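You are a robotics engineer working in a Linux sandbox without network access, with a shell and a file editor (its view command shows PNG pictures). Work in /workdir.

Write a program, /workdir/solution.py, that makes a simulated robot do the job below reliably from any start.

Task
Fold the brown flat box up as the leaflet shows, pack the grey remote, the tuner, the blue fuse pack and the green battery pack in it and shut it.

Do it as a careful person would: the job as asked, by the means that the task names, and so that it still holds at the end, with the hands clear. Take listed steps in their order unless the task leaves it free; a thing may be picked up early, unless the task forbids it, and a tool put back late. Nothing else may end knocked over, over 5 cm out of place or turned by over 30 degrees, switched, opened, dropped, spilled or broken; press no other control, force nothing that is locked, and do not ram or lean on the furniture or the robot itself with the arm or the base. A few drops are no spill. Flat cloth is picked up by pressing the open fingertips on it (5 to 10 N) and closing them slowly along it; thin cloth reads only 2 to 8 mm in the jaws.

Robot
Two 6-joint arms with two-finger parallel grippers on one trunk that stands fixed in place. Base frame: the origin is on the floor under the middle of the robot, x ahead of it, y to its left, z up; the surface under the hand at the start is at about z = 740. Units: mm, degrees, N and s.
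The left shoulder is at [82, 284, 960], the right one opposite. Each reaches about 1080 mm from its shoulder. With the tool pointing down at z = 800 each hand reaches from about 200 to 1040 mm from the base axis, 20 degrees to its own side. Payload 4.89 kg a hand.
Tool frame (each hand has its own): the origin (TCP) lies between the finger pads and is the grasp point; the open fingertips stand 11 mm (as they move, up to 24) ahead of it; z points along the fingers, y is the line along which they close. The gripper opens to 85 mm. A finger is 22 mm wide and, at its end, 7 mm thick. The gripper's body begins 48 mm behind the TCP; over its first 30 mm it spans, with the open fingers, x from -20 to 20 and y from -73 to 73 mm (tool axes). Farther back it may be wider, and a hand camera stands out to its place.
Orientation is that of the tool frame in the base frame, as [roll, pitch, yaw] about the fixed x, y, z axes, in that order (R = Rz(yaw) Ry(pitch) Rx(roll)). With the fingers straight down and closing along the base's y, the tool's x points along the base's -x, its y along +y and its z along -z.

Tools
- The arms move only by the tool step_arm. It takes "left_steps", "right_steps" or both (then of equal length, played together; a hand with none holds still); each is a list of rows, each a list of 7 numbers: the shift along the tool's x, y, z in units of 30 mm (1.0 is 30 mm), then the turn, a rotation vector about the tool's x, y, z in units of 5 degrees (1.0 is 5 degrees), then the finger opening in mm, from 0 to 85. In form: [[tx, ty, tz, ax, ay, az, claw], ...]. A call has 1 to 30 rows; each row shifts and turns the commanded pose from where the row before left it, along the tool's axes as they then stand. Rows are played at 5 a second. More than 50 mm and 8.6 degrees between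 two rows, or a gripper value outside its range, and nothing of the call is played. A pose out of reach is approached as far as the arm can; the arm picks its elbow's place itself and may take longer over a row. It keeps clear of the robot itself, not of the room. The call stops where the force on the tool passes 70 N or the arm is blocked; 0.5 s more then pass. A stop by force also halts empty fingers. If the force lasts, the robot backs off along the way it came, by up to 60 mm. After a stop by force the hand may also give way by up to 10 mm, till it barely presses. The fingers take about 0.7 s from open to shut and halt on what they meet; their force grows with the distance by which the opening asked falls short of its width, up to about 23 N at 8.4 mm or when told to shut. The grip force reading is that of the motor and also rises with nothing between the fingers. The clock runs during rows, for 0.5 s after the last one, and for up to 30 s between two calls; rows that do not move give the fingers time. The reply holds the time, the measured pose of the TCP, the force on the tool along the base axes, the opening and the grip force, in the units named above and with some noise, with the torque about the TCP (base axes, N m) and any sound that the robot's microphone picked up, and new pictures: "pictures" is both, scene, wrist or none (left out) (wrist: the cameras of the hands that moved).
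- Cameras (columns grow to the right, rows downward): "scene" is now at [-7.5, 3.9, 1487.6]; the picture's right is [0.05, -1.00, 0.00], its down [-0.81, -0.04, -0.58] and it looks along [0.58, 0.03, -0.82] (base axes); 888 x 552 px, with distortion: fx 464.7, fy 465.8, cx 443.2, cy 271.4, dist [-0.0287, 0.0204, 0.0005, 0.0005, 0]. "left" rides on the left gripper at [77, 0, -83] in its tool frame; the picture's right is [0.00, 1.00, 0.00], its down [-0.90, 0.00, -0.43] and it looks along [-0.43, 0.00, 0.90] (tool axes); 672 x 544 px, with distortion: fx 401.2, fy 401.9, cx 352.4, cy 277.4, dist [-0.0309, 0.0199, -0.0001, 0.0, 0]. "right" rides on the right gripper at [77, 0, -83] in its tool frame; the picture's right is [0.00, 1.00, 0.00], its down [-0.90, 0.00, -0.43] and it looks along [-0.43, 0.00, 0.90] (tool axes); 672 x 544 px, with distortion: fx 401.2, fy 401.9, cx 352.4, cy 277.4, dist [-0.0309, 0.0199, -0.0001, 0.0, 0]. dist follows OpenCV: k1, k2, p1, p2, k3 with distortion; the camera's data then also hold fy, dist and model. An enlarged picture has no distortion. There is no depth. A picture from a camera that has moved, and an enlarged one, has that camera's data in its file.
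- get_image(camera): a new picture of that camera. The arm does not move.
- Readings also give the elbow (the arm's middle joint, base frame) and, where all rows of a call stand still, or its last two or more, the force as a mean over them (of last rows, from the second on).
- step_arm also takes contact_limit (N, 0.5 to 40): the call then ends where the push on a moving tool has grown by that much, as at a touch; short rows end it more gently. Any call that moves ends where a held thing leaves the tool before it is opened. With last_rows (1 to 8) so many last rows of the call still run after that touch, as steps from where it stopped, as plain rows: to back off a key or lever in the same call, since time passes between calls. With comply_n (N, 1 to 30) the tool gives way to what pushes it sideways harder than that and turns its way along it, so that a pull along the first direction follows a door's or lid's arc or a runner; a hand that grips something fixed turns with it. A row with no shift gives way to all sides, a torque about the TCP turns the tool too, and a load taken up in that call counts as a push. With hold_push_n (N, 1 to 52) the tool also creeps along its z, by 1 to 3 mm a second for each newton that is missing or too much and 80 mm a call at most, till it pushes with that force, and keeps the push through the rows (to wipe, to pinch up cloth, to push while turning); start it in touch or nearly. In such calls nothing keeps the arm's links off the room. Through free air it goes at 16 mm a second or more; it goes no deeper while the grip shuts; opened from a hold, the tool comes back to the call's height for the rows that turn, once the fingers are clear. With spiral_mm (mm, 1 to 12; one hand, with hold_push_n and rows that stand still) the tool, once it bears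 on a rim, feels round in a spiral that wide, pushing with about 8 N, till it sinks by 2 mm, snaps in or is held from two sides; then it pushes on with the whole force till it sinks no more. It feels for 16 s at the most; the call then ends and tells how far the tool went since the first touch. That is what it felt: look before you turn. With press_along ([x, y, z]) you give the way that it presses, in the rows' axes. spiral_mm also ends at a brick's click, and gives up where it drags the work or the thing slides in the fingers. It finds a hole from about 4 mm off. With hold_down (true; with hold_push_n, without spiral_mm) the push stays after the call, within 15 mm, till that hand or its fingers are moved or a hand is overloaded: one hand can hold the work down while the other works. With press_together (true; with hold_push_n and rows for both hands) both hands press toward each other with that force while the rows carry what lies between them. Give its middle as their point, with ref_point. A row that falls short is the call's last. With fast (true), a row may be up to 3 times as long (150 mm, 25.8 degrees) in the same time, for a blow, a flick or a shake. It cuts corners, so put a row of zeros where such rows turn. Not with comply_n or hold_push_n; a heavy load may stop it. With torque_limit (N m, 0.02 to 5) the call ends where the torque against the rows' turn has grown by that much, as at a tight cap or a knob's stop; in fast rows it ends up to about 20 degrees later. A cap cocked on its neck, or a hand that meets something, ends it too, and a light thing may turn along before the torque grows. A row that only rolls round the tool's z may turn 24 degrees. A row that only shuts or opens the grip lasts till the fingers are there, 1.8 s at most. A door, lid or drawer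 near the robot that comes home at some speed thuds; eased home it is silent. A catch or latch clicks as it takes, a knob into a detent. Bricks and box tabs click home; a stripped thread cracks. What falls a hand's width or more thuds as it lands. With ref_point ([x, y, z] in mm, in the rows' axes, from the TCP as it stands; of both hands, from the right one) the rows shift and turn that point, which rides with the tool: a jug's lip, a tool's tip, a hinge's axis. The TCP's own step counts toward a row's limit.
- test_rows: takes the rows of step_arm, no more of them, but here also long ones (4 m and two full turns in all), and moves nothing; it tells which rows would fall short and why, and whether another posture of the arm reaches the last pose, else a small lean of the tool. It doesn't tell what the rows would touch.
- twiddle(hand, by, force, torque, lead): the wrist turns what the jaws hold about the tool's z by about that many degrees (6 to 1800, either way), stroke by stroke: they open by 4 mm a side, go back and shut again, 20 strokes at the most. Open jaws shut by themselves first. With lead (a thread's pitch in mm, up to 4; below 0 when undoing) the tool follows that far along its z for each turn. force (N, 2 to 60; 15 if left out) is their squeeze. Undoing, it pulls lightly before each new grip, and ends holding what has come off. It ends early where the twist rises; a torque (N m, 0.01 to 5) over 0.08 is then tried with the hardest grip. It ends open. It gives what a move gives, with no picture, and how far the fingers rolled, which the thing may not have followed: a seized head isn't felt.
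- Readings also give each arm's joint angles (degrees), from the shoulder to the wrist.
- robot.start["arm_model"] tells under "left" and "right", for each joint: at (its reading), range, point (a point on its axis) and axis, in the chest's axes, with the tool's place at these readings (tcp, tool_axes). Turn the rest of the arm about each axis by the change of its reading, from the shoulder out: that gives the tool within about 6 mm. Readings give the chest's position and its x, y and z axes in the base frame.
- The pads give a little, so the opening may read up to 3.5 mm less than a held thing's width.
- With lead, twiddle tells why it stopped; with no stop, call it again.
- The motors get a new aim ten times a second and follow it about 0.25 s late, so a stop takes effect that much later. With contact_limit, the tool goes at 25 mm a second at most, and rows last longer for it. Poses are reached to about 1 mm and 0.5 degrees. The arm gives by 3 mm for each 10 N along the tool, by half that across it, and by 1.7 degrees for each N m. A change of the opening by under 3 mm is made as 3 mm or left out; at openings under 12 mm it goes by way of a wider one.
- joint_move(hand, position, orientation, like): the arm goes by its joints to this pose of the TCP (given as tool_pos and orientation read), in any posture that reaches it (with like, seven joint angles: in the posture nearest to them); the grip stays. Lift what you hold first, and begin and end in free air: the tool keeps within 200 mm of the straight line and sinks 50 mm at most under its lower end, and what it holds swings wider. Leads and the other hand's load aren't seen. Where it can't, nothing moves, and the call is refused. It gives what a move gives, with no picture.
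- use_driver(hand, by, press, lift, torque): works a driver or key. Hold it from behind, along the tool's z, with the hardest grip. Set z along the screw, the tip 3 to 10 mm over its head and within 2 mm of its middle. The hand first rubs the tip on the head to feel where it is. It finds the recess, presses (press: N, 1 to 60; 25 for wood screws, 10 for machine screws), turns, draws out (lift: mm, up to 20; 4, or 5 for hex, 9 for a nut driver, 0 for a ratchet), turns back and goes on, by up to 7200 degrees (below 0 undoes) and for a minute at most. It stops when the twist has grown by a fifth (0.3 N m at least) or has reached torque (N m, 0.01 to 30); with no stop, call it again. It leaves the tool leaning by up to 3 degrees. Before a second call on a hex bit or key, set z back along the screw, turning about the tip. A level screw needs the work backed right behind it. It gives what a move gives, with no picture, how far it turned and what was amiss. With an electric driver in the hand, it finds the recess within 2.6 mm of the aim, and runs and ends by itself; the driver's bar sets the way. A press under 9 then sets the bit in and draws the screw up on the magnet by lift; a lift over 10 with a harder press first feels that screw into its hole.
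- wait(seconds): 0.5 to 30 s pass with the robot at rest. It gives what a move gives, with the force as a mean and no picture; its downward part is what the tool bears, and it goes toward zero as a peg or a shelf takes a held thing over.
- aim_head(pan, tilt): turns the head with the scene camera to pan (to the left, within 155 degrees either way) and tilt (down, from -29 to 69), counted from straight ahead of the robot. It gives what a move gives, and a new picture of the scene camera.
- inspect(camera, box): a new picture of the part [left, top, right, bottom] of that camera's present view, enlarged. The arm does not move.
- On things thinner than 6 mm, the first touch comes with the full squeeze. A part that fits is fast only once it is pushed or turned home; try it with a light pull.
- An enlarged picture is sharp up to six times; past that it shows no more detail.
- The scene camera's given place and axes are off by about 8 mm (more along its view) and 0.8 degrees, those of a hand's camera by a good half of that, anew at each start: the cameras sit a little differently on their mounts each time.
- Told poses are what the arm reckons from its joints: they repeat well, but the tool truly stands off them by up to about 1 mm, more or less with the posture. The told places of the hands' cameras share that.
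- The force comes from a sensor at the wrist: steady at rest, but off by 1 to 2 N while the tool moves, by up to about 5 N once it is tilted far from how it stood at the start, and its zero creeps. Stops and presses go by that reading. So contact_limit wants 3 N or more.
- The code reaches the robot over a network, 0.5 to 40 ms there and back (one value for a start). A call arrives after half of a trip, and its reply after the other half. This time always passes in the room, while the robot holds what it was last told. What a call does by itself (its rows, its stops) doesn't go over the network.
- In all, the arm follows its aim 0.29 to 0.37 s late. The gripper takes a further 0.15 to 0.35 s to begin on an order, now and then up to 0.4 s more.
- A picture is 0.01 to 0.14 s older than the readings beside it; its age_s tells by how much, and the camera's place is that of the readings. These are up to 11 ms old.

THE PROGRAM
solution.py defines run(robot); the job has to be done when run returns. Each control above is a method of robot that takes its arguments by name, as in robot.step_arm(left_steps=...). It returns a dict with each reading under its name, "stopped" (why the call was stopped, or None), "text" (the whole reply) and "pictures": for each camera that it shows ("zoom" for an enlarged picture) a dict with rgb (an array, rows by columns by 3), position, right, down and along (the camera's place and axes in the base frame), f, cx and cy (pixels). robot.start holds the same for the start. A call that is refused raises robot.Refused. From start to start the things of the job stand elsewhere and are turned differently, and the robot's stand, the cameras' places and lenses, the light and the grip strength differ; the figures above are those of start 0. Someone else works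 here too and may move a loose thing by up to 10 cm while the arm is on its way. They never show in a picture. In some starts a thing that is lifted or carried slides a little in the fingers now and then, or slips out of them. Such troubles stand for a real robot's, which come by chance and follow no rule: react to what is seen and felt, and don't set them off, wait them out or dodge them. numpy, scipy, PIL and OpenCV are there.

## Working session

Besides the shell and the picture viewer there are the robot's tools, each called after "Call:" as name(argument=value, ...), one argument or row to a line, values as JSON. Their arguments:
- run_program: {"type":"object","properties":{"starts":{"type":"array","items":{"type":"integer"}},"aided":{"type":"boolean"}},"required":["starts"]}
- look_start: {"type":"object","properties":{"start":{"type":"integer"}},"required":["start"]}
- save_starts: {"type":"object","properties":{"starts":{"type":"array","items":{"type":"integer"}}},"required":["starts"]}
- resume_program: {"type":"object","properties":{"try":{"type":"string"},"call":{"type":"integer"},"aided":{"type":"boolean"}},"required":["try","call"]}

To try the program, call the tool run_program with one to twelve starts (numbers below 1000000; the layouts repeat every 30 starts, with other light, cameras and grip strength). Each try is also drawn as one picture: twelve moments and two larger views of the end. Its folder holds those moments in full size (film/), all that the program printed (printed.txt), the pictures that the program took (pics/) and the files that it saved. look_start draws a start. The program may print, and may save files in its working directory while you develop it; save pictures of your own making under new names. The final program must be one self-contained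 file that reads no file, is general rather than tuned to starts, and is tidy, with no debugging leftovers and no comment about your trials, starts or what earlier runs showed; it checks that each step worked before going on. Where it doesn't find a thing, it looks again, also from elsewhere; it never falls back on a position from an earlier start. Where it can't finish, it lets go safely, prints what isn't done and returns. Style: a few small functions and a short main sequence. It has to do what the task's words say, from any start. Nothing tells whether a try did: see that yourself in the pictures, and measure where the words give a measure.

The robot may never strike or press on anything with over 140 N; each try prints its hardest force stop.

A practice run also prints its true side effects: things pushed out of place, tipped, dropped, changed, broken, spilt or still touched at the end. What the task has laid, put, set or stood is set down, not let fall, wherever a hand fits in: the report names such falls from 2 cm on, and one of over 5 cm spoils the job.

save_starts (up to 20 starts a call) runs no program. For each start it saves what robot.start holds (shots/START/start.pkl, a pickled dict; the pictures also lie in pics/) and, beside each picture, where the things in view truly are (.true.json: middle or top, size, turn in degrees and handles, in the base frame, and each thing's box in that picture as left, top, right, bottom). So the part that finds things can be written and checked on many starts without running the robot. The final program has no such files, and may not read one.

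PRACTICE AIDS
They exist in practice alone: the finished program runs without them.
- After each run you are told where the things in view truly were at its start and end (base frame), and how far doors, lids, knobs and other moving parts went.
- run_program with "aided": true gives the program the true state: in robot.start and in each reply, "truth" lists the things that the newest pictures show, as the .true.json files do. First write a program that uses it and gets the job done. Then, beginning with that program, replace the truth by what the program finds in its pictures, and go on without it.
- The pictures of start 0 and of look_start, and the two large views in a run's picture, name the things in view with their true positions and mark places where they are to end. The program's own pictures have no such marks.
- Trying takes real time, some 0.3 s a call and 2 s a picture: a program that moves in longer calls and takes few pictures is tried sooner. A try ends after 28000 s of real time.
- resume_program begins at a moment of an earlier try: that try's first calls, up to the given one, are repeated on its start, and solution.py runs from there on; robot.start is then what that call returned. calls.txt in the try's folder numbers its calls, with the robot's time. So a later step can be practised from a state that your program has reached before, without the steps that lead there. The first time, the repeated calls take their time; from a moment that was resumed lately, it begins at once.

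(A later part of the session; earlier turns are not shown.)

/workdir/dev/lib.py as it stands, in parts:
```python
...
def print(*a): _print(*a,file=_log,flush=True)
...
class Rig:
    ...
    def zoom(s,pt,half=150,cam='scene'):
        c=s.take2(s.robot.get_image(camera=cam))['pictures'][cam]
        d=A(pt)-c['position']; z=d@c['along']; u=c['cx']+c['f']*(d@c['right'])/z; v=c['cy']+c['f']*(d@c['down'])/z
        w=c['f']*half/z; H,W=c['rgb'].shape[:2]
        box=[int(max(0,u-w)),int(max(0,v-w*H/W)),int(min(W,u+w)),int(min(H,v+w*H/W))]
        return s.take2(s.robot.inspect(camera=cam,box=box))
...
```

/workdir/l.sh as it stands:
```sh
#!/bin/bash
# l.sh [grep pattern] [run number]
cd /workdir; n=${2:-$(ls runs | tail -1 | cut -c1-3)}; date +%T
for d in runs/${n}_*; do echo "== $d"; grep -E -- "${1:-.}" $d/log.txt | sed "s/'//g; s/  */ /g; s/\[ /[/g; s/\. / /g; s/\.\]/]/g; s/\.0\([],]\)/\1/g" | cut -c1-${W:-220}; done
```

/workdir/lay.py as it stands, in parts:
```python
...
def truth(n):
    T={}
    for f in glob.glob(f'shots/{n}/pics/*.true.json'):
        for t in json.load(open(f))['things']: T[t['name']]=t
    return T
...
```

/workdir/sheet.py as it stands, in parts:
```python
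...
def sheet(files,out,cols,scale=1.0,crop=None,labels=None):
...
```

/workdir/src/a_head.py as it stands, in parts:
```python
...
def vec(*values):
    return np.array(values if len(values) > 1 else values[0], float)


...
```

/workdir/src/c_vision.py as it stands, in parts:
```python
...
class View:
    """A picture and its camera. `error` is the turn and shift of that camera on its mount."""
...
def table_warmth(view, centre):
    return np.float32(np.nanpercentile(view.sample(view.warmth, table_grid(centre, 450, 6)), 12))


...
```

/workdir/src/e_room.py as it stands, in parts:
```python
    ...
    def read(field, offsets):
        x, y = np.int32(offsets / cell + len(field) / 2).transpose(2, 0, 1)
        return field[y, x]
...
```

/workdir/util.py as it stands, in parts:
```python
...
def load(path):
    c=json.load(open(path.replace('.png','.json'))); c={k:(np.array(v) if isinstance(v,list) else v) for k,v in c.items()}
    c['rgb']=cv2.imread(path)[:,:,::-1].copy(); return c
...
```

```bash
cd /workdir && W=200 ./l.sh 'spot|FAILED|pack|STOP|gap |down|Trace|Error' 041
```

```text
22:24:41
== runs/041_start11
 STOP 139 253.5 stopped in row 1 (left hand): the held thing left the tool; the commanded pose i
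 STOP 147 265.3 stopped in row 1 (left hand): the held thing left the tool; the commanded pose i
11 pack grey remote #292 t=497.0
 spot #296 grey remote [628.9 -416.8 90 ] score 0.73 0.29 (array([-2.2, -1.1, 9 ]), np.float64(0.0), 296, 0)
 spot #298 grey remote [627.9 -419.8 90 ] score 0.86 0.85 (array([0.8, -2.1, 9 ]), np.float64(0.0), 298, 0)
 gap 42.0
 STOP 304 524.9 stopped in row 16 (right hand): the force on the tool changed by as much as was 
 down [1.5 0.7 -0.7] [0.5 -0.3 1.4] 42.0
 spot #308 grey remote [743 88.6 63.7] score 0.76 0.76 (array([-3.2, -1.6, 12 ]), np.float64(-0.3), 308, 0)
12 pack tuner #308 t=529.4
 spot #312 tuner [782.7 -373.5 61 ] score 0.79 0.62 (array([8.4, 4.3, 8 ]), np.float64(0.0), 312, 0)
 spot #314 tuner [779.8 -368.5 61.7] score 0.87 0.8 (array([5.5, -0.7, 8 ]), np.float64(0.7), 314, 0)
 gap 42.0
 STOP 320 557.4 stopped in row 16 (right hand): the force on the tool changed by as much as was 
 down [-0.7 0 4.2] [0.7 0.5 0.9] 42.0
 spot #324 tuner [690.8 154.5 153.5] score 0.88 0.68 (array([-2.7, 0.8, 11 ]), np.float64(-0.5), 324, 0)
 gap 42.0
 STOP 330 575.6 stopped in row 16 (right hand): the force on the tool changed by as much as was 
 down [0.4 -0.1 -2.8] [0.7 0.3 0.3] 42.0
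 spot #334 tuner [683.9 158.5 154.5] score 0.88 0.78 (array([-2.8, 0.8, 11 ]), np.float64(0.5), 334, 0)
13 pack blue fuse pack #334 t=579.9
 spot #338 blue fuse pack [951.2 262.7 35.1] score 0.99 0.45 (array([0.8, -0.2, 11 ]), np.float64(-0.9), 338, 0)
 spot #340 blue fuse pack [950.8 262.1 35.9] score 0.91 1.0 (array([1.5, 0 , 11 ]), np.float64(-0.1), 340, 0)
 gap 32.8
 STOP 347 607.2 stopped in row 16 (left hand): the force on the tool changed by as much as was a
 down [0.6 -0.5 4.2] [-0.8 -0.8 -0.9] 32.8
 spot #351 blue fuse pack [637.7 101.4 63.6] score 0.83 0.76 (array([1.1, -0.9, 14 ]), np.float64(-0.4), 351, 0)
14 pack green battery pack #351 t=612.4
 spot #355 green battery pack [578.9 346.6 45.1] score 1.13 0.57 (array([0.4, 0.2, 9 ]), np.float64(-0.9), 355, 0)
 spot #357 green battery pack [579 347.4 45.7] score 1.04 0.88 (array([-0.2, -0.3, 9 ]), np.float64(-0.3), 357, 0)
 gap 32.0
 STOP 363 637.8 stopped in row 16 (left hand): the force on the tool changed by as much as was a
 down [-0 1.1 1.2] [-0.4 -0.1 -2.3] 32.0
 spot #367 green battery pack [679.7 82.2 64.8] score 0.77 0.31 (array([0.8, -2.2, 12 ]), np.float64(0.8), 367, 0)
 down #397 R [-0.3 0.5 0.4] L [-0.1 0.2 0.7] gaps 0.0 0.0 bawa=87 frwa=89 inwa=87 Lbaea=89 li=93 lifl=87 Rbaea=89 Rfrea=90 Rliwi=89 wato=92 [705, 115, 741] 154.0 0
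== runs/041_start15
 STOP 172 307.2 stopped in row 1 (right hand): the held thing left the tool; the commanded pose 
 STOP 175 311.3 stopped in row 1 (right hand): the held thing left the tool; the commanded pose 
 STOP 177 315.6 stopped in row 1 (right hand): the held thing left the tool; the commanded pose 
11 pack grey remote #348 t=584.3
 spot #352 grey remote [864 -223.3 -2 ] score 0.73 0.41 (array([2 , 0.4, 9 ]), np.float64(-3.0), 352, 0)
 spot #354 grey remote [861.1 -222 0.7] score 0.79 0.54 (array([4.9, -1.1, 9 ]), np.float64(-0.3), 354, 0)
 gap 42.0
 STOP 360 611.9 stopped in row 16 (right hand): the force on the tool changed by as much as was 
 down [-1.6 -1.2 0.3] [-0.2 -1.2 2.2] 42.0
 spot #364 grey remote [591.9 134 67.4] score 0.61 0.89 (array([-0.5, -1.4, 12 ]), np.float64(-0.6), 364, 0)
12 pack tuner #364 t=616.7
 spot #368 tuner [689.5 -317.6 60 ] score 0.74 0.54 (array([-6.7, -3.2, 8 ]), np.float64(-1.0), 368, 0)
 spot #370 tuner [689.4 -320.3 60.5] score 0.86 0.88 (array([-4.3, -1.9, 8 ]), np.float64(-0.5), 370, 0)
 gap 42.0
 STOP 376 643.0 stopped in row 16 (right hand): the force on the tool changed by as much as was 
 down [-0.7 -0.3 1 ] [0.5 0.1 2.3] 42.0
 spot #380 tuner [500.9 124.5 157.4] score 0.87 0.8 (array([-5.6, 1.8, 11 ]), np.float64(-0.6), 380, 0)
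13 pack blue fuse pack #380 t=647.8
 spot #384 blue fuse pack [105.2 -300.9 5 ] score 0.81 0.0 (array([525.3, 785.1, 11 ]), np.float64(-4.0), 384, 0)
FAILED a pose is out of reach
== runs/041_start24
 STOP 129 249.2 stopped in row 1 (right hand): the held thing left the tool; the commanded pose 
11 pack grey remote #279 t=488.6
 spot #283 grey remote [503.3 -395.2 61.4] score 0.75 0.45 (array([-4.4, 0.2, 9 ]), np.float64(-0.6), 283, 0)
 spot #285 grey remote [500.6 -398.2 62.2] score 0.81 0.6 (array([-0.6, -0.7, 9 ]), np.float64(0.2), 285, 0)
 gap 42.0
 STOP 291 514.2 stopped in row 15 (right hand): the force on the tool changed by as much as was 
 down [-0.6 -0.8 5.3] [-0.1 1.7 2.8] 42.0
 spot #295 grey remote [528.5 -75.5 85.3] score 0.85 0.88 (array([1.6, -1.4, 12 ]), np.float64(0.3), 295, 0)
12 pack tuner #295 t=518.9
 spot #299 tuner [671.3 -343 9.1] score 0.85 0.88 (array([5.6, -0.9, 8 ]), np.float64(-0.9), 299, 0)
 spot #301 tuner [670.2 -343.2 10.2] score 0.89 0.96 (array([6.7, -1 , 8 ]), np.float64(0.2), 301, 0)
 gap 42.0
 STOP 307 543.3 stopped in row 16 (right hand): the force on the tool changed by as much as was 
 down [0.9 -0.3 0.3] [0.4 2.4 0.9] 42.0
 spot #311 tuner [452.1 -104.9 175.3] score 0.85 0.76 (array([-1 , 1.2, 11 ]), np.float64(0.3), 311, 0)
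 gap 42.0
 STOP 317 560.7 stopped in row 16 (right hand): the force on the tool changed by as much as was 
 down [-0.5 -0.1 -3.2] [0 2.5 1.7] 42.0
 spot #321 tuner [444 -104.8 175.2] score 0.86 0.76 (array([0.1, 1.2, 11 ]), np.float64(0.2), 321, 0)
13 pack blue fuse pack #321 t=565.4
 spot #325 blue fuse pack [437.8 335.2 3.2] score 0.91 0.57 (array([1.3, 0.7, 11 ]), np.float64(-0.8), 325, 0)
 spot #327 blue fuse pack [440 334.7 3.9] score 0.9 0.98 (array([-0.9, 1.4, 11 ]), np.float64(-0.1), 327, 0)
 gap 34.8
 STOP 333 588.1 stopped in row 16 (left hand): the force on the tool changed by as much as was a
 down [0.3 -0.1 -0 ] [0.4 -0.5 1 ] 34.8
 spot #337 blue fuse pack [378.3 68.4 90 ] score 0.88 0.12 (array([103.4, -54.7, 14 ]), np.float64(4.0), 337, 0)
 spot #339 blue fuse pack [378.8 175.3 1.3] score 0.95 0.12 (array([49.2, -211.5, 14 ]), np.float64(-84.7), 339, 0)
 spot #341 blue fuse pack [464.4 62 131.7] score 0.25 0.31 (array([51.4, 88 , 14 ]), np.float64(45.7), 341, 0)
 spot #345 blue fuse pack [435.1 -36.3 85.6] score 0.69 0.4 (array([1.1, 2.2, 14 ]), np.float64(-0.4), 345, 0)
 spot #347 blue fuse pack [373.1 83.7 85 ] score 0.8 0.0 (array([-113.1, -70 , 14 ]), np.float64(-1.0), 347, 0)
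 spot #349 blue fuse pack [430.9 -33.4 84.5] score 0.77 0.74 (array([-1.4, -2.2, 14 ]), np.float64(-1.5), 349, 0)
 spot #351 blue fuse pack [374.9 81.6 85 ] score 0.83 0.0 (array([-111.1, -68 , 14 ]), np.float64(-1.0), 351, 0)
 spot #353 blue fuse pack [356.1 -20.3 89.3] score 0.77 0.17 (array([-13.8, -77.1, 14 ]), np.float64(3.3), 353, 0)
 spot #356 blue fuse pack [780.2 141.9 0.2] score 0.19 0.5 (array([-347.8, -175.9, 14 ]), np.float64(-85.8), 356, 0)
 spot #357 blue fuse pack [773.7 -236.5 90 ] score 0.21 0.5 (array([201.5, 340.7, 14 ]), np.float64(4.0), 357, 0)
FAILED the blue fuse pack is not to be seen
```

```bash
cd /workdir && ls runs/041_start24 runs/041_start24/pics | tail -60; cat sheet.py util.py; cat t_items.py
```

```text
222_scene.json
222_scene.png
224_scene.json
224_scene.png
229_scene.json
229_scene.png
233_zoom.json
233_zoom.png
264_zoom.json
264_zoom.png
293_zoom.json
293_zoom.png
319_zoom.json
319_zoom.png
320_zoom.json
320_zoom.png
322_right.json
322_right.png
333_right.json
333_right.png
336_zoom.json
336_zoom.png
337_zoom.json
337_zoom.png
339_right.json
339_right.png
350_right.json
350_right.png
360_right.json
360_right.png
363_zoom.json
363_zoom.png
364_zoom.json
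364_zoom.png
367_left.json
367_left.png
377_left.json
377_left.png
379_left.json
379_left.png
381_left.json
381_left.png
384_zoom.json
384_zoom.png
386_zoom.json
386_zoom.png
388_right.json
388_right.png
390_right.json
390_right.png
392_right.json
392_right.png
394_right.json
394_right.png
397_left.json
397_left.png
398_right.json
398_right.png
399_zoom.json
399_zoom.png
import sys,cv2,numpy as np
def sheet(files,out,cols,scale=1.0,crop=None,labels=None):
    ims=[]
    for i,f in enumerate(files):
        im=cv2.imread(f) if isinstance(f,str) else f
        if crop: im=im[crop[1]:crop[3],crop[0]:crop[2]]
        im=cv2.resize(im,None,fx=scale,fy=scale,interpolation=cv2.INTER_AREA if scale<1 else cv2.INTER_CUBIC)
        cv2.putText(im,str(labels[i]) if labels else str(i),(5,20),0,0.6,(0,0,255),2)
        ims.append(im)
    h=max(i.shape[0] for i in ims);w=max(i.shape[1] for i in ims)
    rows=(len(ims)+cols-1)//cols
    S=np.zeros((rows*h,cols*w,3),np.uint8)
    for i,im in enumerate(ims):
        S[i//cols*h:i//cols*h+im.shape[0],i%cols*w:i%cols*w+im.shape[1]]=im
    cv2.imwrite(out,S)
import json,cv2,numpy as np
def load(path):
    c=json.load(open(path.replace('.png','.json'))); c={k:(np.array(v) if isinstance(v,list) else v) for k,v in c.items()}
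    c['rgb']=cv2.imread(path)[:,:,::-1].copy(); return c
def project(c,P):
    d=np.asarray(P,float)-c['position']; z=d@c['along']; x=d@c['right']/z; y=d@c['down']/z
    if c.get('dist') is not None:
        k1,k2,p1,p2,k3=c['dist']; r=x*x+y*y; s=1+k1*r+k2*r*r+k3*r**3
        x,y=x*s+2*p1*x*y+p2*(r+2*x*x),y*s+p1*(r+2*y*y)+2*p2*x*y
    return np.stack([c['cx']+c['f']*x,c['cy']+c.get('fy',c['f'])*y],-1)
def rect(c,o,yaw,xr,yr,s,z=743):
    a=np.radians(yaw); u,v=np.meshgrid(np.arange(xr[0],xr[1],1/s),np.arange(yr[0],yr[1],1/s))
    P=np.stack([o[0]+u*np.cos(a)-v*np.sin(a),o[1]+u*np.sin(a)+v*np.cos(a),0*u+z],-1)
    m=project(c,P).astype(np.float32); return cv2.remap(c['rgb'],m[...,0],m[...,1],cv2.INTER_CUBIC)
import pickle,sys,glob,types,re
exec(''.join(open(f'src/{k}.py').read() for k in ('a_head','b_model','c_vision','d_arms','e_find','e_room','g_items')))
from util import load; from lay import truth
np.set_printoptions(precision=1,suppress=True,linewidth=200)
def spotted(job,name,place,score,share):
    t=T[name]; yaw=t['yaw']+(90 if t['size'][1]>t['size'][0] else 0)
    R.append(f"{place.local(vec(t['centre']))[:2]} {(place.place[2]-yaw+90)%180-90:.0f} s{score:.2f} {share:.1f}")
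for s in (1,11,16,26):
    T=truth(s); b=T['brown flat box']; job=types.SimpleNamespace(box=Frame(*b['centre'][:2],b['yaw']),packed=[])
    l=open(f'runs/039_start{s}/log.txt').read().split('errors')[1].split('\n')[0]; E=eval(l[:l.rindex(']')+1],{'array':np.array}); E=[np.append(np.radians(a),t) for a,t in E]
    v=View(load(sorted(glob.glob(f'runs/039_start{s}/pics/*zoom.png'))[-1]),E[0]); R=[]
    for k in ITEMS: spot_item(job,v,k,job.box.at(0,60,0),540)
    print(s,*R,sep=' | '); R=[]
    z=sorted(glob.glob(f'runs/039_start{s}/pics/*left.png')+glob.glob(f'runs/039_start{s}/pics/*right.png'))[-4:]
    for f,k in zip(z,('blue fuse pack','grey remote','green battery pack','tuner')):
        spot_item(job,View(load(f),E[1 if 'left' in f else 2]),k,vec(T[k]['centre']),150)
    print('   ',*R,sep=' | ')
```

```bash
cd /workdir && python3 -c "
from sheet import sheet
import glob
z=sorted(glob.glob('runs/041_start15/pics/*zoom.png'))
print(z[-4:])
sheet(['runs/041_start24/pics/377_left.png','runs/041_start24/pics/379_left.png','runs/041_start24/pics/386_zoom.png',z[-2]],'pics/s.png',2,0.9)
"
```

```text
['runs/041_start15/pics/411_zoom.png', 'runs/041_start15/pics/427_zoom.png', 'runs/041_start15/pics/428_zoom.png', 'runs/041_start15/pics/430_zoom.png']
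```

View /workdir/pics/s.png

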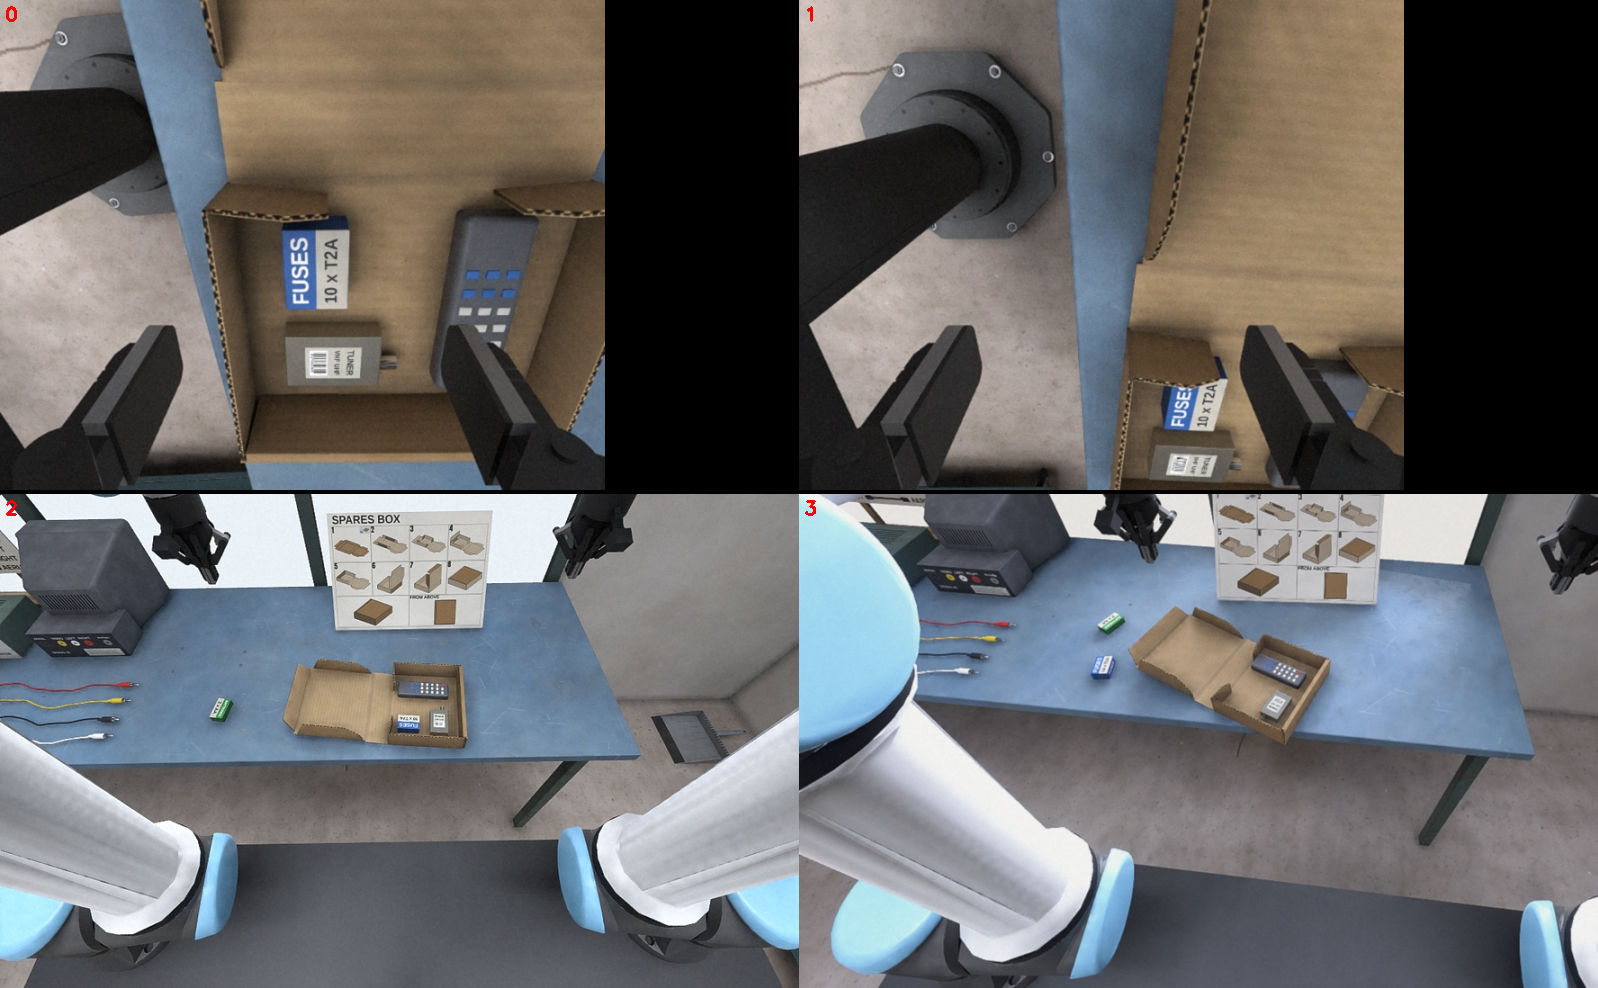

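```bash
cd /workdir && cat > t_tab.py <<'E'
import glob,re
exec(''.join(open(f'src/{k}.py').read() for k in ('a_head','b_model','c_vision','d_arms','e_find','e_room')))
from util import load; from lay import truth
np.set_printoptions(precision=2,suppress=True,linewidth=200)
for s in (11,15,24):
    b=truth(s)['brown flat box']; c=vec(*b['centre'][:2],740)
    for cam in ('zoom','left','right'):
        out=[]
        fs=sorted(glob.glob(f'runs/041_start{s}/pics/*{cam}.png'))
        if cam=='zoom': fs=fs[::5]
        for f in fs:
            v=View(load(f),np.zeros(6)); w=v.warmth
            hsv=(w<-0.25)&(v.colour[...,2]>4)&(w>-0.9)
            out.append(f"{table_warmth(v,c):.2f}/{np.median(w[hsv]) if hsv.sum()>3000 else 0:.2f}/{np.median(v.colour[...,2][hsv]) if hsv.sum()>3000 else 0:.1f}")
        print(s,cam,*out)
E
python3 t_tab.py
```

```text
11 zoom -0.21/-0.26/4.9 -0.22/-0.39/5.1 -0.35/-0.39/5.1 -0.22/-0.28/5.0 -0.21/-0.31/4.9
11 left -0.30/-0.28/4.9 -0.26/-0.28/4.9 -0.25/-0.27/4.8 -0.33/-0.31/4.5 -0.25/-0.28/4.8 -0.28/-0.27/4.8 -0.21/-0.28/4.8
11 right -0.19/-0.27/4.9 -0.18/-0.27/4.9 -0.16/0.00/0.0 -0.23/-0.26/4.8 -0.16/0.00/0.0 -0.25/-0.27/4.8 -0.17/0.00/0.0 -0.17/0.00/0.0
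15 zoom -0.36/-0.36/5.0 -0.36/-0.36/5.1 -0.36/-0.36/5.0 -0.40/-0.39/4.9 -0.36/-0.36/5.1
15 left -0.35/-0.36/5.0 -0.35/-0.36/5.1 -0.34/-0.35/5.1
15 right -0.35/-0.35/5.1 -0.35/-0.35/5.1 -0.33/-0.34/5.0 -0.39/-0.36/4.9 -0.32/-0.32/4.9 -0.39/-0.35/5.0 -0.33/-0.36/5.0
24 zoom -0.39/-0.37/4.9 -0.38/-0.36/4.9 -0.39/-0.37/4.9 -0.39/-0.38/4.9 -0.39/-0.37/4.9
24 left -0.33/-0.32/4.7 -0.32/-0.31/4.9 -0.31/-0.31/4.8 -0.32/-0.32/4.8 -0.17/-0.34/4.9 -0.05/-0.32/4.7 -0.31/-0.32/4.9 -0.33/-0.32/4.8
24 right -0.38/-0.35/4.8 -0.36/-0.34/4.8 -0.32/-0.35/4.8 -0.37/-0.33/4.7 -0.33/-0.33/4.7 -0.38/-0.35/4.7 -0.35/-0.34/4.9 -0.35/-0.34/4.8 -0.12/-0.33/4.8 -0.29/-0.34/4.6 -0.11/-0.32/4.8 -0.27/-0.33/4.6 -0.37/-0.33/4.8
```

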